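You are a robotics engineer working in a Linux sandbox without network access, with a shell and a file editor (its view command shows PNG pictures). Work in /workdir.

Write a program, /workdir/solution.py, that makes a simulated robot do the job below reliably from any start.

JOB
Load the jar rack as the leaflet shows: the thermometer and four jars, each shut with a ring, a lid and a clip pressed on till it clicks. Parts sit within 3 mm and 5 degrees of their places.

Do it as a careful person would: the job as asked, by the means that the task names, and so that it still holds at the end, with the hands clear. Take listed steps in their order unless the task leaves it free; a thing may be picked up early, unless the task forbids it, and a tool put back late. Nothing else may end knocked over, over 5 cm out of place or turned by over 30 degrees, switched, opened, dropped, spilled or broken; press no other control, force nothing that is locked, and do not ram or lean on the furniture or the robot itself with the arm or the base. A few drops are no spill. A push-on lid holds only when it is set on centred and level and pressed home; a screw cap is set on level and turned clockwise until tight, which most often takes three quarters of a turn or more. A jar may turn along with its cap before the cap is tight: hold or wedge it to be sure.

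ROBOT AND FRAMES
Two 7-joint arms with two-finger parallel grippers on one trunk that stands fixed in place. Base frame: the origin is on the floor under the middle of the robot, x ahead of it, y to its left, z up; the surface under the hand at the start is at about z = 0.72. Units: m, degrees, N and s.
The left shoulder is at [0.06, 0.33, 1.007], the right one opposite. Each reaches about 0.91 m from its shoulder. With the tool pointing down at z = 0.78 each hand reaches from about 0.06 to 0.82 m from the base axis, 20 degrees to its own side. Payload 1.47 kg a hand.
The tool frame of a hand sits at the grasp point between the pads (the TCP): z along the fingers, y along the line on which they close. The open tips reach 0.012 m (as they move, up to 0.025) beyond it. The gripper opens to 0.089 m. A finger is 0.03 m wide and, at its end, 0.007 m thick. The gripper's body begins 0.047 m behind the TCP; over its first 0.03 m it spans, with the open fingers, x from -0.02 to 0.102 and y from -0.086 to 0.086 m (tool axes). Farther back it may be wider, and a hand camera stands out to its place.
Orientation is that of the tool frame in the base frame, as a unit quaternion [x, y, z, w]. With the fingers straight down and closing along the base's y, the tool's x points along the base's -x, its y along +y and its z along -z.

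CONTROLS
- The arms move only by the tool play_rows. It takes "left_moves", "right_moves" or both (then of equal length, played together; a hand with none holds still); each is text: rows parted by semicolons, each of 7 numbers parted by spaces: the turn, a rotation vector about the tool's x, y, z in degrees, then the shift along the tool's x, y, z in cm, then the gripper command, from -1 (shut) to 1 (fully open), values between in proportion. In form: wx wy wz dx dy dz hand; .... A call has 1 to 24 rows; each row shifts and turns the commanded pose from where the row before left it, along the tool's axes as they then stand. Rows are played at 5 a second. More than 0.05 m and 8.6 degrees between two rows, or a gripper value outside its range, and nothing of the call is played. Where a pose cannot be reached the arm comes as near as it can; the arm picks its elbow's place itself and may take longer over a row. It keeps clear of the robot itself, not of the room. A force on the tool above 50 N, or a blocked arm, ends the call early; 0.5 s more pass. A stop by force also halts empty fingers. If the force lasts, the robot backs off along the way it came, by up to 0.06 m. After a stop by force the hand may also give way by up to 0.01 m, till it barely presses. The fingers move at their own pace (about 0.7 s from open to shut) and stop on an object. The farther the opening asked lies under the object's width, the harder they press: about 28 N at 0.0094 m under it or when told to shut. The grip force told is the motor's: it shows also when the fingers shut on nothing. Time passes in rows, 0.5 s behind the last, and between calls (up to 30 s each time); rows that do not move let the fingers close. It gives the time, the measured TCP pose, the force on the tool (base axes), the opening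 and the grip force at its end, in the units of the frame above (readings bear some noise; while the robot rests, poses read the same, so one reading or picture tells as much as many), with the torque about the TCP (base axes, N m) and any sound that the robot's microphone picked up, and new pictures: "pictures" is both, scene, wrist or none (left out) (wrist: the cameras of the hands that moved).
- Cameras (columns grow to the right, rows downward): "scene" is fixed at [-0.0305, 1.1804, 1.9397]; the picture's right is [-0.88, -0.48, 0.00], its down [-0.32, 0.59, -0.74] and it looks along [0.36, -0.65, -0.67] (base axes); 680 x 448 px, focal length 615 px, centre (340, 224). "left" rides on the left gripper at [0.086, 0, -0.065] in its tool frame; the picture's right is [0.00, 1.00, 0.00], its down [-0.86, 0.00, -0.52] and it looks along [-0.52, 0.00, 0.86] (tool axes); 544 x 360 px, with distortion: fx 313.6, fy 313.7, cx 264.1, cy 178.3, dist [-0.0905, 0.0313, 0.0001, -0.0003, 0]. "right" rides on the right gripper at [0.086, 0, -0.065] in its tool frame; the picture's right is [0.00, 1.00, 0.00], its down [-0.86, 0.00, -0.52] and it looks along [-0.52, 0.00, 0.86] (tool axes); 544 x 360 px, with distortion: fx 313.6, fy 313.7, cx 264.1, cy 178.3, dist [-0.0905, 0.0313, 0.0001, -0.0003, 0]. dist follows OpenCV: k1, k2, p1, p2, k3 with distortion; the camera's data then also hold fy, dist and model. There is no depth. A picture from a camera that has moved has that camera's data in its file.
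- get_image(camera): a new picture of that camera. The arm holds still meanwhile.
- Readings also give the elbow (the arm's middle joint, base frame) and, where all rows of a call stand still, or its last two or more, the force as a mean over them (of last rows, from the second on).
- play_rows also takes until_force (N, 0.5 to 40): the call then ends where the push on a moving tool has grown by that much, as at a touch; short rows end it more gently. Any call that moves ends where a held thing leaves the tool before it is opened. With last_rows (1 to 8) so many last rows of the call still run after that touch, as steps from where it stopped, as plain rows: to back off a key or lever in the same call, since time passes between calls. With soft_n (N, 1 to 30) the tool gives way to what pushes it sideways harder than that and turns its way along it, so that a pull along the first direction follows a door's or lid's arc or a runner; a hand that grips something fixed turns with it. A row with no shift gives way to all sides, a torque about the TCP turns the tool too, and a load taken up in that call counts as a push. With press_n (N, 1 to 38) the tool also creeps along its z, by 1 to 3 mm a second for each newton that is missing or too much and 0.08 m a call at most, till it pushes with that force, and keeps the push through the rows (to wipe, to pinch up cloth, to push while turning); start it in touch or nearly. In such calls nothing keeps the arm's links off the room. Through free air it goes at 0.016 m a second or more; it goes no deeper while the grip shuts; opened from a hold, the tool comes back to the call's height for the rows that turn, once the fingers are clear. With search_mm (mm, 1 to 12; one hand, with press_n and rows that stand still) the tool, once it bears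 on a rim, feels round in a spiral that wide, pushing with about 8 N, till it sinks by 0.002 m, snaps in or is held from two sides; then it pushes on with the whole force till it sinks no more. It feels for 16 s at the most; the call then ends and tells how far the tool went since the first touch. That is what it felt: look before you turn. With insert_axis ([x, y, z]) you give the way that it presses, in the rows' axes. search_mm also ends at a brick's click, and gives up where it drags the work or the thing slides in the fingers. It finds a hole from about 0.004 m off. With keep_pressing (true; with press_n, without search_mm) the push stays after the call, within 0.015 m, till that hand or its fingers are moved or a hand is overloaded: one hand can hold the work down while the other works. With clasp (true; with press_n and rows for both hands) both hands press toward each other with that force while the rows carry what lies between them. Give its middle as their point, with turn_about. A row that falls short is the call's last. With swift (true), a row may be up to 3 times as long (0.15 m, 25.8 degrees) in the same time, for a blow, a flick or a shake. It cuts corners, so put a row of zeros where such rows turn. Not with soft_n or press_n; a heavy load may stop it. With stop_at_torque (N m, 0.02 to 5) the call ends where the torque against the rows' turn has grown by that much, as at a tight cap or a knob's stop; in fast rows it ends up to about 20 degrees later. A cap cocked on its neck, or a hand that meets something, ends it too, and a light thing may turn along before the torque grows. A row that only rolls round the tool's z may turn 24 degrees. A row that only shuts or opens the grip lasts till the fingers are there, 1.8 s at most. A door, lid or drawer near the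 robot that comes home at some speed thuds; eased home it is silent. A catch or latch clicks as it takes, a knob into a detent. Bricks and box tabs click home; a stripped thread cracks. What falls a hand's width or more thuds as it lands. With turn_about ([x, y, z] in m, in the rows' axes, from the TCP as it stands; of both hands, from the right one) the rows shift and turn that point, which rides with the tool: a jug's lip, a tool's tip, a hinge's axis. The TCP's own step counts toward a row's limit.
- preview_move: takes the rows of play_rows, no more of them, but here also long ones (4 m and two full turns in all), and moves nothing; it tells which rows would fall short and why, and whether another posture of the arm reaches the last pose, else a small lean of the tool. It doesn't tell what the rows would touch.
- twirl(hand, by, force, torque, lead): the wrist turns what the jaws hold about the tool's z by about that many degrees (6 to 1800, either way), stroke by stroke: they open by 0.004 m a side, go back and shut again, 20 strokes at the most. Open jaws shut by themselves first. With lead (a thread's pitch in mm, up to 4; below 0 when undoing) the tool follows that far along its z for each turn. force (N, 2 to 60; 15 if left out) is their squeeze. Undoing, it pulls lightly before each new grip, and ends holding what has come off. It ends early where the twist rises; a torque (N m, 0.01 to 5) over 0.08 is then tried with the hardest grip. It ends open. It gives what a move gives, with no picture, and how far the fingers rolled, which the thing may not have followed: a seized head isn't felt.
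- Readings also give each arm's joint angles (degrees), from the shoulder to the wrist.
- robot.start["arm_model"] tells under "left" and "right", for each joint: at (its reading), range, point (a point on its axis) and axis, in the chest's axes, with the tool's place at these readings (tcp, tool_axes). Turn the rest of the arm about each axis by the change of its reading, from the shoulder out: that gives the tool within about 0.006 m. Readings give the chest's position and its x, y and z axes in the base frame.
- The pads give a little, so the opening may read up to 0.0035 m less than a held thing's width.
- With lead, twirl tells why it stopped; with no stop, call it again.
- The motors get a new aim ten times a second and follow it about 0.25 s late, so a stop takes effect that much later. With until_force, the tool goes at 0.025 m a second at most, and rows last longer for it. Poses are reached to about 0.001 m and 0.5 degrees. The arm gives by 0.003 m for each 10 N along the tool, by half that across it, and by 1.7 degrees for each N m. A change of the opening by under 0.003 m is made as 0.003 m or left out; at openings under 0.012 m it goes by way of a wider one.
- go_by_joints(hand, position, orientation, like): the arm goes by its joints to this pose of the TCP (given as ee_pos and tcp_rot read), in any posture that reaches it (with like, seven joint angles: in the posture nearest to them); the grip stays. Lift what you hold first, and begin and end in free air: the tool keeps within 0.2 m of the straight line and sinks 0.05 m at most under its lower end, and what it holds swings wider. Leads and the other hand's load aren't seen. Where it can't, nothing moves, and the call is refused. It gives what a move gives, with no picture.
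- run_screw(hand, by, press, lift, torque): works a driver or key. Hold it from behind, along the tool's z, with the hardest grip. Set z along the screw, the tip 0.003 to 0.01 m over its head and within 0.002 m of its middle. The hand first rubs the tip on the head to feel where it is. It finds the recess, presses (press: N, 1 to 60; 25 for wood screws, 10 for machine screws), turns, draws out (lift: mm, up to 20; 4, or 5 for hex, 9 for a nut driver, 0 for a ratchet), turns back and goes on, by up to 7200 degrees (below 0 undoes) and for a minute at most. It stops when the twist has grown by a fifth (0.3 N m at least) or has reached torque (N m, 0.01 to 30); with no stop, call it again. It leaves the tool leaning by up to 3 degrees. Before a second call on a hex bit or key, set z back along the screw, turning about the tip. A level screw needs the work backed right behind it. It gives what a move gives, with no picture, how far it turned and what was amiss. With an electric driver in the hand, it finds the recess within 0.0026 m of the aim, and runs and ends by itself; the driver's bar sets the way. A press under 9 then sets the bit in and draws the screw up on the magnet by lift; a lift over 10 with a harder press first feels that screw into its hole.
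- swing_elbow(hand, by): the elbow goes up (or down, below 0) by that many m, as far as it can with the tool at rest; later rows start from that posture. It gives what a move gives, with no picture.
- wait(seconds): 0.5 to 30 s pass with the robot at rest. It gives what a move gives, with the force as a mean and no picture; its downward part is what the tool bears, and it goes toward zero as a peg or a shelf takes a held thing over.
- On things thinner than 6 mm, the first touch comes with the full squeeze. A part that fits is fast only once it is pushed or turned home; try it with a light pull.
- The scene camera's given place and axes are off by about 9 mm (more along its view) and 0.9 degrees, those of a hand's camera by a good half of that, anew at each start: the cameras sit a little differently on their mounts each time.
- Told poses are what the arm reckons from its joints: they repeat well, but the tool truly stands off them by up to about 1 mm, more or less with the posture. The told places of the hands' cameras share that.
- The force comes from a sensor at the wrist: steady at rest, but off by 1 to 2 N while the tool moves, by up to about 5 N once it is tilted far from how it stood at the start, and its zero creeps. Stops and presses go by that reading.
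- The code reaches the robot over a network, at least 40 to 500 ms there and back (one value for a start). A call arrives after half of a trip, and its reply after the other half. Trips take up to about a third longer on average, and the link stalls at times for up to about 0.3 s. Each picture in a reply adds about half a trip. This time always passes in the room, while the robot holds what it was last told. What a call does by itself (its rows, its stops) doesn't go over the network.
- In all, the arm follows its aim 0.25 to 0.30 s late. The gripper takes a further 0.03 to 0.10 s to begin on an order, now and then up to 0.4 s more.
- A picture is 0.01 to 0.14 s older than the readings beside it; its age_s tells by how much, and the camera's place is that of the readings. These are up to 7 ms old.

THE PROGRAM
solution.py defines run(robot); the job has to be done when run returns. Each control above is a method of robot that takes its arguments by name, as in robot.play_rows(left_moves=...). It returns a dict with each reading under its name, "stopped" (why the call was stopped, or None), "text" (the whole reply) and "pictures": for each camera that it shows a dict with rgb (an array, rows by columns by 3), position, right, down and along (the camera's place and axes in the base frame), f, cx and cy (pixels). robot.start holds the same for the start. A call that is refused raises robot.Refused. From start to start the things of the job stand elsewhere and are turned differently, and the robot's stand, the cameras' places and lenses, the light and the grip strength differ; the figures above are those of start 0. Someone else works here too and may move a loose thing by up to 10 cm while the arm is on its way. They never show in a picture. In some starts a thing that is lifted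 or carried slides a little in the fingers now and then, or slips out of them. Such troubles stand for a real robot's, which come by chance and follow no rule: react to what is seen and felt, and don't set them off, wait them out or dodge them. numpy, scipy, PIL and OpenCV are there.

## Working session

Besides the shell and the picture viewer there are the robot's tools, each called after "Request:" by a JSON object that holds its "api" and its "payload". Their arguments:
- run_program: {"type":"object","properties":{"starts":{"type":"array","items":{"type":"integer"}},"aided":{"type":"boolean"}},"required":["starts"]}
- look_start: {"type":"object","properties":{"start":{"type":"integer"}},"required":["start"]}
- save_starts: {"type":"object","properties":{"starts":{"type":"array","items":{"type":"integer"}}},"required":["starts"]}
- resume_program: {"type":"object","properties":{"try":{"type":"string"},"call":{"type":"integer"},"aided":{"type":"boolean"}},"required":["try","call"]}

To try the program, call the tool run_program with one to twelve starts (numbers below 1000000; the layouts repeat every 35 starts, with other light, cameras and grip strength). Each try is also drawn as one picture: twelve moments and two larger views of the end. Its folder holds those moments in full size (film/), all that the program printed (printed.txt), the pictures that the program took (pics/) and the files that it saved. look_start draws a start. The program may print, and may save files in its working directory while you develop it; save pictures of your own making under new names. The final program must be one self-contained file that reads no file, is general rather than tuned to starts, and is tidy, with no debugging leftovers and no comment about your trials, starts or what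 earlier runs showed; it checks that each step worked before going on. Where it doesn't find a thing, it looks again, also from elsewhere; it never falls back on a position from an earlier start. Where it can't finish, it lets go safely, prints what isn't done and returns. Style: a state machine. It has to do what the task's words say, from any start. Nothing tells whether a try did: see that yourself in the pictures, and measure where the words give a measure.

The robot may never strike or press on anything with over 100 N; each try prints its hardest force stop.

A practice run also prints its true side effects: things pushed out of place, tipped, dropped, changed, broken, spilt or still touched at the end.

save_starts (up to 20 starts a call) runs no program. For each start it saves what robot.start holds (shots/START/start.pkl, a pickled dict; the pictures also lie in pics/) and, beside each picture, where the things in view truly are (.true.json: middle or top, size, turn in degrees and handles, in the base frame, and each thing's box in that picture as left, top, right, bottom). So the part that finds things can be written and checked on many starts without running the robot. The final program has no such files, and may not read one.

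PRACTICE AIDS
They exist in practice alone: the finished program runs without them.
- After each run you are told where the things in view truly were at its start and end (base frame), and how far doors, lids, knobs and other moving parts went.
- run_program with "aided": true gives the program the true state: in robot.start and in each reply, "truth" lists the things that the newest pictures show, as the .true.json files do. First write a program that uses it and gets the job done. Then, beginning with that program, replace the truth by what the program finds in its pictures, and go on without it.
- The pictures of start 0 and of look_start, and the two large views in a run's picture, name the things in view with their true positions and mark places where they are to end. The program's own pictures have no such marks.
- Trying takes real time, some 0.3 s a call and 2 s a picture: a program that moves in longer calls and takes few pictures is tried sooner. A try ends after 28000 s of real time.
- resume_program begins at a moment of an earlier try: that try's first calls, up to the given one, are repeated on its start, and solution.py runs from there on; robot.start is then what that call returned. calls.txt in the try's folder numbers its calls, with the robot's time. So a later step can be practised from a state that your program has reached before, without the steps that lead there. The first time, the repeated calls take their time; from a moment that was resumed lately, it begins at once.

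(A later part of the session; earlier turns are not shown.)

Request:
{"api": "run_program", "payload": {"starts": [85,63,64,68,70,74,88,90,56,92,67,83]}}

```text
start 85: the program ran to its end; ended at 1154 s after 562 calls; force stops 0; side effects: none; picture: runs/033_start85/film.png
truly, at the start (base frame, m): jar rack middle [0.708, 0.062, 0.751], turned -94.0 degrees; cherry jar middle [0.67, 0.417, 0.769], turned -90.0 degrees; rubber sealing ring middle [0.585, 0.427, 0.74], turned -90.0 degrees; glass jar lid middle [0.602, -0.118, 0.737], turned -179.0 degrees; cherry jar middle [0.67, 0.332, 0.769], turned -90.0 degrees; rubber sealing ring middle [0.585, 0.364, 0.74], turned -90.0 degrees; glass jar lid middle [0.582, -0.207, 0.737], turned 179.0 degrees; cherry jar middle [0.755, 0.417, 0.769], turned -90.0 degrees; rubber sealing ring middle [0.585, 0.301, 0.74], turned -90.0 degrees; glass jar lid middle [0.717, -0.122, 0.737], turned -90.0 degrees; cherry jar middle [0.778, 0.317, 0.769], turned -104.0 degrees; rubber sealing ring middle [0.585, 0.238, 0.74], turned -90.0 degrees; glass jar lid middle [0.772, -0.194, 0.737], turned 14.0 degrees; preserving thermometer middle [0.74, 0.242, 0.798], turned -90.0 degrees; spring clip middle [0.61, -0.258, 0.75], turned -173.0 degrees; spring clip middle [0.536, -0.373, 0.726], turned -21.0 degrees
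truly, at the end (base frame, m): jar rack middle [0.708, 0.062, 0.751], turned -94.0 degrees; cherry jar middle [0.755, 0.101, 0.769], turned -125.0 degrees; rubber sealing ring middle [0.755, 0.102, 0.8], turned 40.0 degrees; glass jar lid middle [0.754, 0.102, 0.81], turned -163.0 degrees; cherry jar middle [0.662, 0.022, 0.769], turned -119.0 degrees; rubber sealing ring middle [0.662, 0.022, 0.8], turned 81.0 degrees; glass jar lid middle [0.748, 0.017, 0.81], turned -149.0 degrees; cherry jar middle [0.748, 0.017, 0.769], turned -108.0 degrees; rubber sealing ring middle [0.67, 0.108, 0.8], turned -126.0 degrees; glass jar lid middle [0.662, 0.022, 0.81], turned -87.0 degrees; cherry jar middle [0.67, 0.108, 0.769], turned -136.0 degrees; rubber sealing ring middle [0.749, 0.017, 0.8], turned 27.0 degrees; glass jar lid middle [0.67, 0.108, 0.81], turned 38.0 degrees; preserving thermometer middle [0.709, 0.063, 0.798], turned -105.0 degrees; spring clip middle [0.748, 0.017, 0.81], turned -91.0 degrees; spring clip middle [0.755, 0.101, 0.81], turned 84.0 degrees
Trouble: the ring slipped out of the fingers.
Trouble: the ring slipped out of the fingers.
Trouble: the ring slipped out of the fingers.
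The rack is loaded.

start 63: the program ran to its end; ended at 1320 s after 517 calls; force stops 0; side effects: none; picture: runs/033_start63/film.png
truly, at the start (base frame, m): jar rack middle [0.661, 0.02, 0.751], turned -93.0 degrees; cherry jar middle [0.622, 0.364, 0.769], turned -90.0 degrees; rubber sealing ring middle [0.537, 0.374, 0.74], turned -90.0 degrees; glass jar lid middle [0.577, -0.172, 0.737], turned -90.0 degrees; cherry jar middle [0.625, 0.262, 0.769], turned 95.0 degrees; rubber sealing ring middle [0.537, 0.311, 0.74], turned -90.0 degrees; glass jar lid middle [0.543, -0.24, 0.737], turned -87.0 degrees; cherry jar middle [0.714, 0.379, 0.769], turned -144.0 degrees; rubber sealing ring middle [0.537, 0.248, 0.74], turned -90.0 degrees; glass jar lid middle [0.667, -0.172, 0.737], turned -90.0 degrees; cherry jar middle [0.718, 0.249, 0.769], turned 156.0 degrees; rubber sealing ring middle [0.537, 0.185, 0.74], turned -90.0 degrees; glass jar lid middle [0.702, -0.258, 0.737], turned -89.0 degrees; preserving thermometer middle [0.692, 0.189, 0.798], turned -90.0 degrees; spring clip middle [0.497, -0.358, 0.735], turned 98.0 degrees; spring clip middle [0.662, -0.42, 0.726], turned -177.0 degrees
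truly, at the end (base frame, m): jar rack middle [0.661, 0.02, 0.751], turned -93.0 degrees; cherry jar middle [0.707, 0.061, 0.769], turned -114.0 degrees; rubber sealing ring middle [0.618, -0.02, 0.8], turned -168.0 degrees; glass jar lid middle [0.707, 0.061, 0.81], turned -67.0 degrees; cherry jar middle [0.617, -0.02, 0.769], turned 94.0 degrees; rubber sealing ring middle [0.707, 0.061, 0.8], turned 40.0 degrees; glass jar lid middle [0.618, -0.02, 0.81], turned -70.0 degrees; cherry jar middle [0.703, -0.025, 0.769], turned -176.0 degrees; rubber sealing ring middle [0.62, 0.066, 0.8], turned -148.0 degrees; glass jar lid middle [0.703, -0.025, 0.81], turned -78.0 degrees; cherry jar middle [0.621, 0.066, 0.769], turned 108.0 degrees; glass jar lid middle [0.62, 0.067, 0.81], turned -52.0 degrees; preserving thermometer middle [0.661, 0.02, 0.798], turned -105.0 degrees; spring clip middle [0.621, 0.066, 0.81], turned 88.0 degrees; spring clip middle [0.707, 0.061, 0.81], turned 87.0 degrees; spring clip middle [0.617, -0.02, 0.81], turned 87.0 degrees
Trouble: the ring slipped out of the fingers.
Trouble: the right arm can't get there: it found no way there; nothing moved.
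The rack is loaded.

start 64: the program ran to its end; ended at 1151 s after 457 calls; force stops 0; side effects: none; picture: runs/033_start64/film.png
truly, at the start (base frame, m): jar rack middle [0.64, 0.053, 0.751], turned -86.0 degrees; cherry jar middle [0.609, 0.428, 0.769], turned -5.0 degrees; rubber sealing ring middle [0.537, 0.425, 0.74], turned -90.0 degrees; glass jar lid middle [0.577, -0.122, 0.737], turned -90.0 degrees; cherry jar middle [0.624, 0.299, 0.769], turned -58.0 degrees; rubber sealing ring middle [0.537, 0.362, 0.74], turned -90.0 degrees; glass jar lid middle [0.393, -0.234, 0.728], turned 5.0 degrees; cherry jar middle [0.724, 0.414, 0.769], turned 19.0 degrees; rubber sealing ring middle [0.537, 0.299, 0.74], turned -90.0 degrees; glass jar lid middle [0.667, -0.122, 0.737], turned -90.0 degrees; cherry jar middle [0.707, 0.33, 0.769], turned -90.0 degrees; rubber sealing ring middle [0.537, 0.236, 0.74], turned -90.0 degrees; glass jar lid middle [0.667, -0.207, 0.737], turned -90.0 degrees; preserving thermometer middle [0.692, 0.24, 0.798], turned -90.0 degrees; spring clip middle [0.546, -0.319, 0.753], turned 157.0 degrees; spring clip middle [0.754, -0.351, 0.726], turned 37.0 degrees
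truly, at the end (base frame, m): jar rack middle [0.64, 0.053, 0.751], turned -86.0 degrees; cherry jar middle [0.681, 0.099, 0.769], turned -168.0 degrees; rubber sealing ring middle [0.68, 0.098, 0.8], turned 167.0 degrees; glass jar lid middle [0.681, 0.099, 0.81], turned 158.0 degrees; cherry jar middle [0.687, 0.014, 0.769], turned -78.0 degrees; rubber sealing ring middle [0.595, 0.091, 0.8], turned 43.0 degrees; glass jar lid middle [0.686, 0.014, 0.81], turned 35.0 degrees; cherry jar middle [0.601, 0.007, 0.769], turned -128.0 degrees; rubber sealing ring middle [0.686, 0.013, 0.8], turned 115.0 degrees; glass jar lid middle [0.596, 0.091, 0.81], turned 139.0 degrees; cherry jar middle [0.595, 0.092, 0.769], turned 123.0 degrees; rubber sealing ring middle [0.601, 0.007, 0.8], turned 139.0 degrees; glass jar lid middle [0.602, 0.007, 0.81], turned -161.0 degrees; preserving thermometer middle [0.64, 0.052, 0.798], turned 124.0 degrees; spring clip middle [0.595, 0.092, 0.81], turned 94.0 degrees; spring clip middle [0.601, 0.007, 0.81], turned 94.0 degrees
Trouble: the ring slipped out of the fingers.
Trouble: the ring slipped out of the fingers.
The rack is loaded.

start 68: the program ran to its end; ended at 1244 s after 582 calls; force stops 0; side effects: none; picture: runs/033_start68/film.png
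truly, at the start (base frame, m): jar rack middle [0.653, 0.121, 0.751], turned -93.0 degrees; cherry jar middle [0.626, 0.487, 0.769], turned 144.0 degrees; rubber sealing ring middle [0.537, 0.475, 0.74], turned -90.0 degrees; glass jar lid middle [0.577, -0.072, 0.737], turned -90.0 degrees; cherry jar middle [0.626, 0.311, 0.769], turned 90.0 degrees; rubber sealing ring middle [0.537, 0.412, 0.74], turned -90.0 degrees; glass jar lid middle [0.474, -0.261, 0.733], turned -84.0 degrees; cherry jar middle [0.729, 0.464, 0.769], turned 37.0 degrees; rubber sealing ring middle [0.537, 0.349, 0.74], turned -90.0 degrees; glass jar lid middle [0.667, -0.072, 0.737], turned -90.0 degrees; cherry jar middle [0.719, 0.352, 0.769], turned 56.0 degrees; rubber sealing ring middle [0.537, 0.286, 0.74], turned -90.0 degrees; glass jar lid middle [0.667, -0.157, 0.737], turned -90.0 degrees; preserving thermometer middle [0.692, 0.29, 0.798], turned -90.0 degrees; spring clip middle [0.519, -0.157, 0.735], turned 109.0 degrees; spring clip middle [0.74, -0.263, 0.735], turned -89.0 degrees
truly, at the end (base frame, m): jar rack middle [0.653, 0.121, 0.751], turned -93.0 degrees; cherry jar middle [0.613, 0.166, 0.769], turned 117.0 degrees; rubber sealing ring middle [0.695, 0.077, 0.8], turned -39.0 degrees; glass jar lid middle [0.695, 0.077, 0.81], turned -72.0 degrees; cherry jar middle [0.696, 0.077, 0.769], turned 72.0 degrees; rubber sealing ring middle [0.609, 0.08, 0.8], turned 32.0 degrees; glass jar lid middle [0.61, 0.081, 0.81], turned 170.0 degrees; cherry jar middle [0.699, 0.162, 0.769], turned 4.0 degrees; rubber sealing ring middle [0.7, 0.162, 0.8], turned -82.0 degrees; glass jar lid middle [0.613, 0.167, 0.81], turned -82.0 degrees; cherry jar middle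 [0.61, 0.081, 0.769], turned -143.0 degrees; rubber sealing ring middle [0.613, 0.166, 0.8], turned -122.0 degrees; glass jar lid middle [0.699, 0.162, 0.81], turned -33.0 degrees; preserving thermometer middle [0.653, 0.121, 0.798], turned -138.0 degrees; spring clip middle [0.61, 0.081, 0.81], turned 88.0 degrees; spring clip middle [0.699, 0.162, 0.81], turned 88.0 degrees
Trouble: the ring slipped out of the fingers.
Trouble: the ring slipped out of the fingers.
Trouble: the ring is not where it was.
Trouble: the lid slipped out of the fingers.
Trouble: the lid slipped out of the fingers.
Trouble: the clip slipped out of the fingers.
Trouble: the clip did not click.
Trouble: the thermometer slipped out of the fingers.
The rack is loaded.

start 70: the program ran to its end; ended at 1360 s after 535 calls; force stops 0; side effects: none; picture: runs/033_start70/film.png
truly, at the start (base frame, m): jar rack middle [0.65, -0.006, 0.751], turned -94.0 degrees; cherry jar middle [0.623, 0.398, 0.769], turned -139.0 degrees; rubber sealing ring middle [0.537, 0.375, 0.74], turned -90.0 degrees; glass jar lid middle [0.577, -0.172, 0.737], turned -90.0 degrees; cherry jar middle [0.622, 0.28, 0.769], turned -90.0 degrees; rubber sealing ring middle [0.537, 0.312, 0.74], turned -90.0 degrees; glass jar lid middle [0.577, -0.257, 0.737], turned -90.0 degrees; cherry jar middle [0.707, 0.337, 0.769], turned 170.0 degrees; rubber sealing ring middle [0.537, 0.249, 0.74], turned -90.0 degrees; glass jar lid middle [0.667, -0.172, 0.737], turned -90.0 degrees; cherry jar middle [0.707, 0.254, 0.769], turned -111.0 degrees; rubber sealing ring middle [0.537, 0.186, 0.74], turned -90.0 degrees; glass jar lid middle [0.667, -0.257, 0.737], turned -90.0 degrees; preserving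 thermometer middle [0.692, 0.19, 0.798], turned -90.0 degrees; spring clip middle [0.513, -0.31, 0.735], turned -145.0 degrees; spring clip middle [0.759, -0.351, 0.733], turned 88.0 degrees
truly, at the end (base frame, m): jar rack middle [0.65, -0.006, 0.751], turned -94.0 degrees; cherry jar middle [0.605, -0.046, 0.769], turned -102.0 degrees; rubber sealing ring middle [0.604, -0.047, 0.8], turned 71.0 degrees; glass jar lid middle [0.696, 0.033, 0.81], turned -60.0 degrees; rubber sealing ring middle [0.611, 0.04, 0.8], turned 102.0 degrees; glass jar lid middle [0.604, -0.046, 0.81], turned 39.0 degrees; cherry jar middle [0.697, 0.033, 0.769], turned 150.0 degrees; glass jar lid middle [0.69, -0.053, 0.81], turned -66.0 degrees; cherry jar middle [0.612, 0.04, 0.769], turned -46.0 degrees; rubber sealing ring middle [0.697, 0.032, 0.8], turned 137.0 degrees; glass jar lid middle [0.611, 0.041, 0.81], turned 40.0 degrees; preserving thermometer middle [0.65, -0.006, 0.798], turned -108.0 degrees; spring clip middle [0.69, -0.052, 0.81], turned 86.0 degrees; spring clip middle [0.612, 0.04, 0.81], turned 85.0 degrees; spring clip middle [0.697, 0.033, 0.81], turned 86.0 degrees; spring clip middle [0.605, -0.046, 0.81], turned 86.0 degrees
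Trouble: the fingers did not close on the jar.
Trouble: the right arm can't get there: it found no way there; nothing moved.
Trouble: the clip does not lie as it should.
The rack is loaded.

start 74: the program ran to its end; ended at 1179 s after 489 calls; force stops 0; side effects: none; picture: runs/033_start74/film.png
truly, at the start (base frame, m): jar rack middle [0.651, -0.036, 0.751], turned -83.0 degrees; cherry jar middle [0.622, 0.315, 0.769], turned -90.0 degrees; rubber sealing ring middle [0.537, 0.325, 0.74], turned -90.0 degrees; glass jar lid middle [0.527, -0.214, 0.737], turned -138.0 degrees; cherry jar middle [0.622, 0.23, 0.769], turned -90.0 degrees; rubber sealing ring middle [0.537, 0.262, 0.74], turned -90.0 degrees; glass jar lid middle [0.448, -0.33, 0.728], turned -6.0 degrees; cherry jar middle [0.748, 0.316, 0.769], turned -100.0 degrees; rubber sealing ring middle [0.537, 0.199, 0.74], turned -90.0 degrees; glass jar lid middle [0.667, -0.222, 0.737], turned -90.0 degrees; cherry jar middle [0.707, 0.23, 0.769], turned -90.0 degrees; rubber sealing ring middle [0.537, 0.136, 0.74], turned -90.0 degrees; glass jar lid middle [0.667, -0.307, 0.737], turned -90.0 degrees; preserving thermometer middle [0.692, 0.14, 0.798], turned -90.0 degrees; spring clip middle [0.55, -0.395, 0.753], turned -90.0 degrees; spring clip middle [0.766, -0.396, 0.732], turned -5.0 degrees
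truly, at the end (base frame, m): jar rack middle [0.651, -0.036, 0.751], turned -83.0 degrees; cherry jar middle [0.688, 0.012, 0.769], turned -111.0 degrees; rubber sealing ring middle [0.603, 0.001, 0.8], turned -94.0 degrees; glass jar lid middle [0.688, 0.012, 0.81], turned -116.0 degrees; cherry jar middle [0.613, -0.084, 0.769], turned -114.0 degrees; rubber sealing ring middle [0.613, -0.084, 0.8], turned 123.0 degrees; glass jar lid middle [0.613, -0.084, 0.81], turned 162.0 degrees; cherry jar middle [0.7, -0.074, 0.769], turned -137.0 degrees; glass jar lid middle [0.7, -0.074, 0.81], turned -78.0 degrees; cherry jar middle [0.604, 0.001, 0.769], turned 111.0 degrees; rubber sealing ring middle [0.689, 0.012, 0.8], turned -77.0 degrees; glass jar lid middle [0.603, 0.001, 0.81], turned 82.0 degrees; preserving thermometer middle [0.651, -0.035, 0.798], turned -111.0 degrees; spring clip middle [0.688, 0.012, 0.81], turned 96.0 degrees; spring clip middle [0.613, -0.084, 0.81], turned 97.0 degrees; spring clip middle [0.604, 0.001, 0.81], turned 97.0 degrees
Trouble: the clip does not lie as it should.
The rack is loaded.

start 88: the program ran to its end; ended at 2202 s after 698 calls; force stops 0; side effects: none; picture: runs/033_start88/film.png
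truly, at the start (base frame, m): jar rack middle [0.626, 0.004, 0.751], turned 6.0 degrees; cherry jar middle [0.631, 0.392, 0.769], turned 90.0 degrees; rubber sealing ring middle [0.537, 0.375, 0.74], turned -90.0 degrees; glass jar lid middle [0.577, -0.172, 0.737], turned -90.0 degrees; cherry jar middle [0.622, 0.28, 0.769], turned -90.0 degrees; rubber sealing ring middle [0.537, 0.312, 0.74], turned -90.0 degrees; glass jar lid middle [0.474, -0.275, 0.733], turned 28.0 degrees; cherry jar middle [0.813, 0.353, 0.746], turned 88.0 degrees; rubber sealing ring middle [0.537, 0.249, 0.74], turned -90.0 degrees; glass jar lid middle [0.71, -0.166, 0.737], turned -55.0 degrees; cherry jar middle [0.707, 0.28, 0.769], turned -90.0 degrees; rubber sealing ring middle [0.537, 0.186, 0.74], turned -90.0 degrees; glass jar lid middle [0.606, -0.252, 0.737], turned 111.0 degrees; preserving thermometer middle [0.692, 0.19, 0.798], turned -90.0 degrees; spring clip middle [0.485, -0.344, 0.734], turned -135.0 degrees; spring clip middle [0.608, -0.401, 0.735], turned 164.0 degrees
truly, at the end (base frame, m): jar rack middle [0.626, 0.004, 0.751], turned 6.0 degrees; cherry jar middle [0.202, -0.068, 0.744], turned 47.0 degrees; rubber sealing ring middle [0.537, 0.375, 0.74], turned -90.0 degrees; glass jar lid middle [0.577, -0.172, 0.737], turned -90.0 degrees; cherry jar middle [0.674, -0.034, 0.769], turned -105.0 degrees; rubber sealing ring middle [0.537, 0.312, 0.74], turned -90.0 degrees; glass jar lid middle [0.474, -0.275, 0.733], turned 28.0 degrees; cherry jar middle [0.588, -0.043, 0.769], turned 150.0 degrees; rubber sealing ring middle [0.537, 0.249, 0.74], turned -90.0 degrees; glass jar lid middle [0.71, -0.166, 0.737], turned -55.0 degrees; cherry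 jar middle [0.665, 0.051, 0.769], turned 133.0 degrees; rubber sealing ring middle [0.537, 0.186, 0.74], turned -90.0 degrees; glass jar lid middle [0.606, -0.252, 0.737], turned 111.0 degrees; preserving thermometer middle [0.692, 0.19, 0.798], turned -90.0 degrees; spring clip middle [0.485, -0.344, 0.734], turned -135.0 degrees; spring clip middle [0.608, -0.401, 0.735], turned 164.0 degrees
Trouble: the jar slipped out of the fingers.
Not done: jar, ring, lid, clip, thermometer.

start 90: the program ran to its end; ended at 1115 s after 508 calls; force stops 0; side effects: none; picture: runs/033_start90/film.png
truly, at the start (base frame, m): jar rack middle [0.546, 0.051, 0.751], turned 172.0 degrees; cherry jar middle [0.622, 0.415, 0.769], turned -90.0 degrees; rubber sealing ring middle [0.537, 0.425, 0.74], turned -90.0 degrees; glass jar lid middle [0.577, -0.122, 0.737], turned -90.0 degrees; cherry jar middle [0.611, 0.278, 0.769], turned 158.0 degrees; rubber sealing ring middle [0.537, 0.362, 0.74], turned -90.0 degrees; glass jar lid middle [0.479, -0.258, 0.734], turned 154.0 degrees; cherry jar middle [0.714, 0.443, 0.769], turned 143.0 degrees; rubber sealing ring middle [0.537, 0.299, 0.74], turned -90.0 degrees; glass jar lid middle [0.667, -0.122, 0.737], turned -90.0 degrees; cherry jar middle [0.701, 0.298, 0.769], turned 165.0 degrees; rubber sealing ring middle [0.537, 0.236, 0.74], turned -90.0 degrees; glass jar lid middle [0.482, -0.346, 0.733], turned 155.0 degrees; preserving thermometer middle [0.692, 0.24, 0.798], turned -90.0 degrees; spring clip middle [0.55, -0.295, 0.753], turned -90.0 degrees; spring clip middle [0.653, -0.238, 0.735], turned -86.0 degrees
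truly, at the end (base frame, m): jar rack middle [0.546, 0.051, 0.751], turned 172.0 degrees; cherry jar middle [0.584, 0.003, 0.769], turned -9.0 degrees; rubber sealing ring middle [0.499, 0.014, 0.8], turned 37.0 degrees; glass jar lid middle [0.499, 0.015, 0.81], turned -56.0 degrees; cherry jar middle [0.51, 0.099, 0.769], turned 64.0 degrees; rubber sealing ring middle [0.584, 0.003, 0.8], turned -15.0 degrees; glass jar lid middle [0.583, 0.003, 0.81], turned -169.0 degrees; cherry jar middle [0.499, 0.014, 0.769], turned 18.0 degrees; rubber sealing ring middle [0.509, 0.1, 0.8], turned 74.0 degrees; glass jar lid middle [0.509, 0.099, 0.81], turned -172.0 degrees; cherry jar middle [0.595, 0.088, 0.769], turned -75.0 degrees; rubber sealing ring middle [0.595, 0.088, 0.8], turned 69.0 degrees; glass jar lid middle [0.595, 0.088, 0.81], turned -24.0 degrees; preserving thermometer middle [0.546, 0.05, 0.798], turned 26.0 degrees; spring clip middle [0.51, 0.099, 0.81], turned 82.0 degrees; spring clip middle [0.499, 0.014, 0.81], turned -98.0 degrees
Trouble: the jar slipped out of the fingers.
Trouble: the ring slipped out of the fingers.
Trouble: the clip slipped out of the fingers.
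The rack is loaded.

start 56: the program ran to its end; ended at 1084 s after 474 calls; force stops 0; side effects: none; picture: runs/033_start56/film.png
truly, at the start (base frame, m): jar rack middle [0.622, 0.048, 0.751], turned -96.0 degrees; cherry jar middle [0.636, 0.382, 0.769], turned 3.0 degrees; rubber sealing ring middle [0.535, 0.419, 0.74], turned -90.0 degrees; glass jar lid middle [0.577, -0.122, 0.737], turned -90.0 degrees; cherry jar middle [0.633, 0.249, 0.769], turned 84.0 degrees; rubber sealing ring middle [0.535, 0.356, 0.74], turned -90.0 degrees; glass jar lid middle [0.476, -0.26, 0.734], turned 133.0 degrees; cherry jar middle [0.72, 0.411, 0.769], turned -74.0 degrees; rubber sealing ring middle [0.535, 0.293, 0.74], turned -90.0 degrees; glass jar lid middle [0.667, -0.122, 0.737], turned -90.0 degrees; cherry jar middle [0.705, 0.325, 0.769], turned -90.0 degrees; rubber sealing ring middle [0.536, 0.23, 0.74], turned -90.0 degrees; glass jar lid middle [0.667, -0.207, 0.737], turned -90.0 degrees; preserving thermometer middle [0.691, 0.235, 0.798], turned -90.0 degrees; spring clip middle [0.55, -0.295, 0.753], turned -90.0 degrees; spring clip middle [0.723, -0.212, 0.735], turned -118.0 degrees
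truly, at the end (base frame, m): jar rack middle [0.622, 0.048, 0.751], turned -96.0 degrees; rubber sealing ring middle [0.584, 0.096, 0.8], turned 40.0 degrees; glass jar lid middle [0.575, 0.01, 0.81], turned -48.0 degrees; cherry jar middle [0.67, 0.087, 0.769], turned -176.0 degrees; rubber sealing ring middle [0.575, 0.01, 0.8], turned 28.0 degrees; glass jar lid middle [0.67, 0.088, 0.81], turned 169.0 degrees; cherry jar middle [0.584, 0.096, 0.769], turned -78.0 degrees; rubber sealing ring middle [0.67, 0.087, 0.8], turned -73.0 degrees; glass jar lid middle [0.66, 0.001, 0.81], turned -93.0 degrees; cherry jar middle [0.575, 0.01, 0.769], turned -82.0 degrees; rubber sealing ring middle [0.661, 0.001, 0.8], turned 116.0 degrees; glass jar lid middle [0.584, 0.096, 0.81], turned -142.0 degrees; preserving thermometer middle [0.621, 0.049, 0.798], turned -153.0 degrees; spring clip middle [0.67, 0.087, 0.81], turned 84.0 degrees; spring clip middle [0.584, 0.096, 0.81], turned 84.0 degrees; spring clip middle [0.66, 0.001, 0.81], turned 84.0 degrees
Trouble: the jar slipped out of the fingers.
Trouble: the ring slipped out of the fingers.
Trouble: the lid slipped out of the fingers.
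The rack is loaded.

start 92: the program ran to its end; ended at 1106 s after 485 calls; force stops 0; side effects: none; picture: runs/033_start92/film.png
truly, at the start (base frame, m): jar rack middle [0.544, -0.046, 0.751], turned -6.0 degrees; cherry jar middle [0.622, 0.315, 0.769], turned -90.0 degrees; rubber sealing ring middle [0.537, 0.325, 0.74], turned -90.0 degrees; glass jar lid middle [0.577, -0.222, 0.737], turned -90.0 degrees; cherry jar middle [0.687, 0.235, 0.769], turned 132.0 degrees; rubber sealing ring middle [0.537, 0.262, 0.74], turned -90.0 degrees; glass jar lid middle [0.483, -0.375, 0.735], turned -105.0 degrees; cherry jar middle [0.712, 0.333, 0.769], turned 24.0 degrees; rubber sealing ring middle [0.537, 0.199, 0.74], turned -90.0 degrees; glass jar lid middle [0.654, -0.213, 0.737], turned -75.0 degrees; cherry jar middle [0.825, 0.226, 0.745], turned -109.0 degrees; rubber sealing ring middle [0.537, 0.136, 0.74], turned -90.0 degrees; glass jar lid middle [0.667, -0.307, 0.737], turned -90.0 degrees; preserving thermometer middle [0.692, 0.14, 0.798], turned -90.0 degrees; spring clip middle [0.564, -0.337, 0.735], turned 167.0 degrees; spring clip middle [0.736, -0.448, 0.735], turned -123.0 degrees
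truly, at the end (base frame, m): jar rack middle [0.544, -0.046, 0.751], turned -6.0 degrees; cherry jar middle [0.593, -0.008, 0.769], turned -119.0 degrees; rubber sealing ring middle [0.592, -0.008, 0.8], turned -45.0 degrees; glass jar lid middle [0.506, 0.003, 0.81], turned 17.0 degrees; cherry jar middle [0.496, -0.085, 0.769], turned 96.0 degrees; rubber sealing ring middle [0.507, 0.003, 0.8], turned -100.0 degrees; glass jar lid middle [0.592, -0.008, 0.81], turned -67.0 degrees; cherry jar middle [0.507, 0.003, 0.769], turned 153.0 degrees; rubber sealing ring middle [0.497, -0.085, 0.8], turned -33.0 degrees; glass jar lid middle [0.495, -0.085, 0.81], turned -38.0 degrees; cherry jar middle [0.583, -0.093, 0.769], turned -24.0 degrees; rubber sealing ring middle [0.583, -0.093, 0.8], turned -114.0 degrees; glass jar lid middle [0.583, -0.093, 0.81], turned 39.0 degrees; preserving thermometer middle [0.544, -0.045, 0.798], turned 172.0 degrees; spring clip middle [0.583, -0.093, 0.81], turned 83.0 degrees; spring clip middle [0.507, 0.003, 0.81], turned 84.0 degrees
Trouble: the ring slipped out of the fingers.
The rack is loaded.

start 67: the program ran to its end; ended at 1184 s after 519 calls; force stops 0; side effects: none; picture: runs/033_start67/film.png
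truly, at the start (base frame, m): jar rack middle [0.618, 0.079, 0.751], turned -89.0 degrees; cherry jar middle [0.622, 0.415, 0.769], turned -90.0 degrees; rubber sealing ring middle [0.537, 0.425, 0.74], turned -90.0 degrees; glass jar lid middle [0.577, -0.122, 0.737], turned -90.0 degrees; cherry jar middle [0.622, 0.33, 0.769], turned -90.0 degrees; rubber sealing ring middle [0.537, 0.362, 0.74], turned -90.0 degrees; glass jar lid middle [0.549, -0.215, 0.737], turned 3.0 degrees; cherry jar middle [0.707, 0.402, 0.769], turned -99.0 degrees; rubber sealing ring middle [0.537, 0.299, 0.74], turned -90.0 degrees; glass jar lid middle [0.675, -0.111, 0.737], turned 83.0 degrees; cherry jar middle [0.707, 0.33, 0.769], turned -90.0 degrees; rubber sealing ring middle [0.537, 0.236, 0.74], turned -90.0 degrees; glass jar lid middle [0.761, -0.255, 0.735], turned -24.0 degrees; preserving thermometer middle [0.692, 0.24, 0.798], turned -90.0 degrees; spring clip middle [0.49, -0.164, 0.735], turned 125.0 degrees; spring clip middle [0.502, -0.347, 0.732], turned 152.0 degrees
truly, at the end (base frame, m): jar rack middle [0.618, 0.079, 0.751], turned -89.0 degrees; cherry jar middle [0.574, 0.121, 0.769], turned 3.0 degrees; rubber sealing ring middle [0.573, 0.121, 0.8], turned -69.0 degrees; glass jar lid middle [0.662, 0.038, 0.81], turned -172.0 degrees; cherry jar middle [0.662, 0.037, 0.769], turned 3.0 degrees; rubber sealing ring middle [0.66, 0.123, 0.8], turned 13.0 degrees; glass jar lid middle [0.573, 0.121, 0.81], turned -80.0 degrees; cherry jar middle [0.576, 0.034, 0.769], turned 168.0 degrees; glass jar lid middle [0.576, 0.034, 0.81], turned -96.0 degrees; cherry jar middle [0.66, 0.123, 0.769], turned 167.0 degrees; rubber sealing ring middle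 [0.662, 0.038, 0.8], turned 0.0 degrees; glass jar lid middle [0.659, 0.123, 0.81], turned 8.0 degrees; preserving thermometer middle [0.619, 0.078, 0.798], turned 29.0 degrees; spring clip middle [0.574, 0.121, 0.81], turned 91.0 degrees; spring clip middle [0.662, 0.037, 0.81], turned 91.0 degrees; spring clip middle [0.66, 0.123, 0.81], turned 91.0 degrees
Trouble: the fingers did not close on the jar.
Trouble: the jar slipped out of the fingers.
Trouble: the ring slipped out of the fingers.
Trouble: the lid slipped out of the fingers.
Trouble: the clip does not lie as it should.
The rack is loaded.

start 83: the program ran to its end; ended at 1229 s after 575 calls; force stops 0; side effects: none; picture: runs/033_start83/film.png
truly, at the start (base frame, m): jar rack middle [0.659, 0.069, 0.751], turned -85.0 degrees; cherry jar middle [0.624, 0.419, 0.769], turned -90.0 degrees; rubber sealing ring middle [0.539, 0.429, 0.74], turned -90.0 degrees; glass jar lid middle [0.577, -0.122, 0.737], turned -90.0 degrees; cherry jar middle [0.628, 0.285, 0.769], turned 3.0 degrees; rubber sealing ring middle [0.538, 0.366, 0.74], turned -90.0 degrees; glass jar lid middle [0.499, -0.196, 0.737], turned -131.0 degrees; cherry jar middle [0.742, 0.422, 0.769], turned 52.0 degrees; rubber sealing ring middle [0.538, 0.303, 0.74], turned -90.0 degrees; glass jar lid middle [0.667, -0.122, 0.737], turned -90.0 degrees; cherry jar middle [0.727, 0.297, 0.769], turned -77.0 degrees; rubber sealing ring middle [0.538, 0.24, 0.74], turned -90.0 degrees; glass jar lid middle [0.758, -0.332, 0.734], turned -93.0 degrees; preserving thermometer middle [0.693, 0.243, 0.798], turned -90.0 degrees; spring clip middle [0.483, -0.324, 0.732], turned -132.0 degrees; spring clip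 middle [0.661, -0.224, 0.735], turned -35.0 degrees
truly, at the end (base frame, m): jar rack middle [0.659, 0.069, 0.751], turned -85.0 degrees; cherry jar middle [0.707, 0.029, 0.769], turned -125.0 degrees; rubber sealing ring middle [0.698, 0.115, 0.8], turned 96.0 degrees; glass jar lid middle [0.699, 0.115, 0.81], turned -63.0 degrees; cherry jar middle [0.621, 0.021, 0.769], turned -36.0 degrees; rubber sealing ring middle [0.62, 0.022, 0.8], turned 68.0 degrees; glass jar lid middle [0.706, 0.029, 0.81], turned -103.0 degrees; cherry jar middle [0.613, 0.108, 0.769], turned -48.0 degrees; rubber sealing ring middle [0.612, 0.108, 0.8], turned 126.0 degrees; glass jar lid middle [0.62, 0.021, 0.81], turned -145.0 degrees; cherry jar middle [0.699, 0.115, 0.769], turned 125.0 degrees; rubber sealing ring middle [0.706, 0.029, 0.8], turned 140.0 degrees; glass jar lid middle [0.612, 0.108, 0.81], turned -57.0 degrees; preserving thermometer middle [0.659, 0.069, 0.798], turned -7.0 degrees; spring clip middle [0.621, 0.021, 0.81], turned 97.0 degrees; spring clip middle [0.613, 0.108, 0.81], turned 98.0 degrees
Trouble: the jar slipped out of the fingers.
Trouble: the jar slipped out of the fingers.
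Trouble: the ring slipped out of the fingers.
Trouble: the ring slipped out of the fingers.
Trouble: the ring slipped out of the fingers.
Trouble: the clip slipped out of the fingers.
The rack is loaded.
```

```bash
cd /workdir; grep -c EXC runs/033_*/log.txt; n=$(grep -n "slipped out" runs/033_start88/log.txt | head -1 | cut -d: -f1); dev/ll 033_start88 $((n-30)) $((n+25)) 170
```

```text
runs/033_start56/log.txt:0
runs/033_start63/log.txt:0
runs/033_start64/log.txt:0
runs/033_start67/log.txt:0
runs/033_start68/log.txt:0
runs/033_start70/log.txt:0
runs/033_start74/log.txt:0
runs/033_start83/log.txt:0
runs/033_start85/log.txt:0
runs/033_start88/log.txt:0
runs/033_start90/log.txt:0
runs/033_start92/log.txt:0
 #62 look left [-13 43 27 73 -20 69 -128]
 jar 0.68 (707.7 279.7 769.0) t0.0
 #65 [707.1 280.7 814.9] F [0.1 0. 0.1] gap 74.1/74.00 0.10N 
 left -0.5 
 #66 [707.2 280.5 815.] F [0.2 -0.2 0.4] gap 54.0/44.50 24.00N 
CARRY #67
 #70 look left [29 45 -7 66 6 70 103]
 jar 0.68 (666.0 51.6 838.4) t0.2
 jar 0.68 (665.9 51.4 838.3) t0.2
 jar 0.68 (665.9 51.4 838.3) t0.2
 load [0.3 0.1 45.1] change [0.3 0.1 -0.3] [-0.1 -0.3 -0.]
 rack 0.60 (626.6 3.7 720.0) t0.0 y95.7
PUT #70
 #71 [664.7 49.8 884.6] F [-0.1 0. -1.8] gap 54.0/44.50 23.10N 
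 #72 [665. 49.7 815.1] F [-0.1 0.1 -1.2] gap 54.0/44.50 23.00N !touch
 left -0.2 touch
VERIFY #75
 #77 look left [30 45 -8 66 6 70 103]
 jar 0.73 (665.3 51.0 769.0) t0.0
 jar 0.73 (665.4 50.9 768.8) t0.2
 MOVE jar 0.74 (632.0 391.5 769.0) t0.0 left hold 0 0>0 seat 1 [588.1 -43.4 769.] t0 held [-0. 0. 45.5]
GRASP #77
 #79 look left [14 27 -24 98 13 58 121]
 jar 0.66 (631.5 391.9 769.0) t0.0
 #82 [631.1 391.2 814.2] F [0.1 0. 0.3] gap 74.1/74.00 0.00N 
 left -0.9 
 #83 [631.3 391.4 814.4] F [0.1 0.2 0.3] gap 53.2/44.50 22.00N 
CARRY #84
 #85 [588.8 -42.4 905.7] F [0.2 0.2 0.2] gap 44.8/44.50 0.10N !the held thing left the tool; stopped in row 17 (left hand): the held thing left the tool; the commanded po
 TROUBLE the jar slipped out of the fingers
RECOVER #85
INSPECT #88
 #90 look left [38 33 -8 83 4 65 119]
 #92 look left [58 49 -3 67 -42 74 63]
INSPECT #92
 #94 look left [7 36 -9 80 -9 66 26]
 #96 look left [10 10 -20 122 1 36 87]
 MOVE jar 0.59 (814.1 353.0 745.9) t87.3 left hold 1 23>23 seat None [668. 310.5 754.8] t87 held [1.9 0. 17.6]
GRASP #96
 #98 look left [-6 49 6 76 -4 33 -3]
 jar 0.58 (814.6 353.3 745.9) t87.3
 #101 [805. 353.7 762.1] F [-0.3 0.4 0.3] gap 68.0/68.00 0.00N 
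 left 0.2 
 #102 [804.8 353.7 762.2] F [0.3 0.4 0.4] gap 46.8/38.50 28.00N 
CARRY #103
 #105 look left [29 31 -24 104 -14 40 79]
 jar 0.58 (668.6 310.4 822.5) t86.4
 jar 0.58 (668.6 310.4 822.0) t86.2
 jar 0.57 (668.6 310.4 822.0) t86.2
 load [1.7 0.1 18.4] change [-0.2 0.1 0.8] [0.1 0.7 -0.2]
PUT #105
 #106 [663.3 303. 840.6] F [0.1 -0.2 -1.4] gap 46.8/38.50 28.00N 
```

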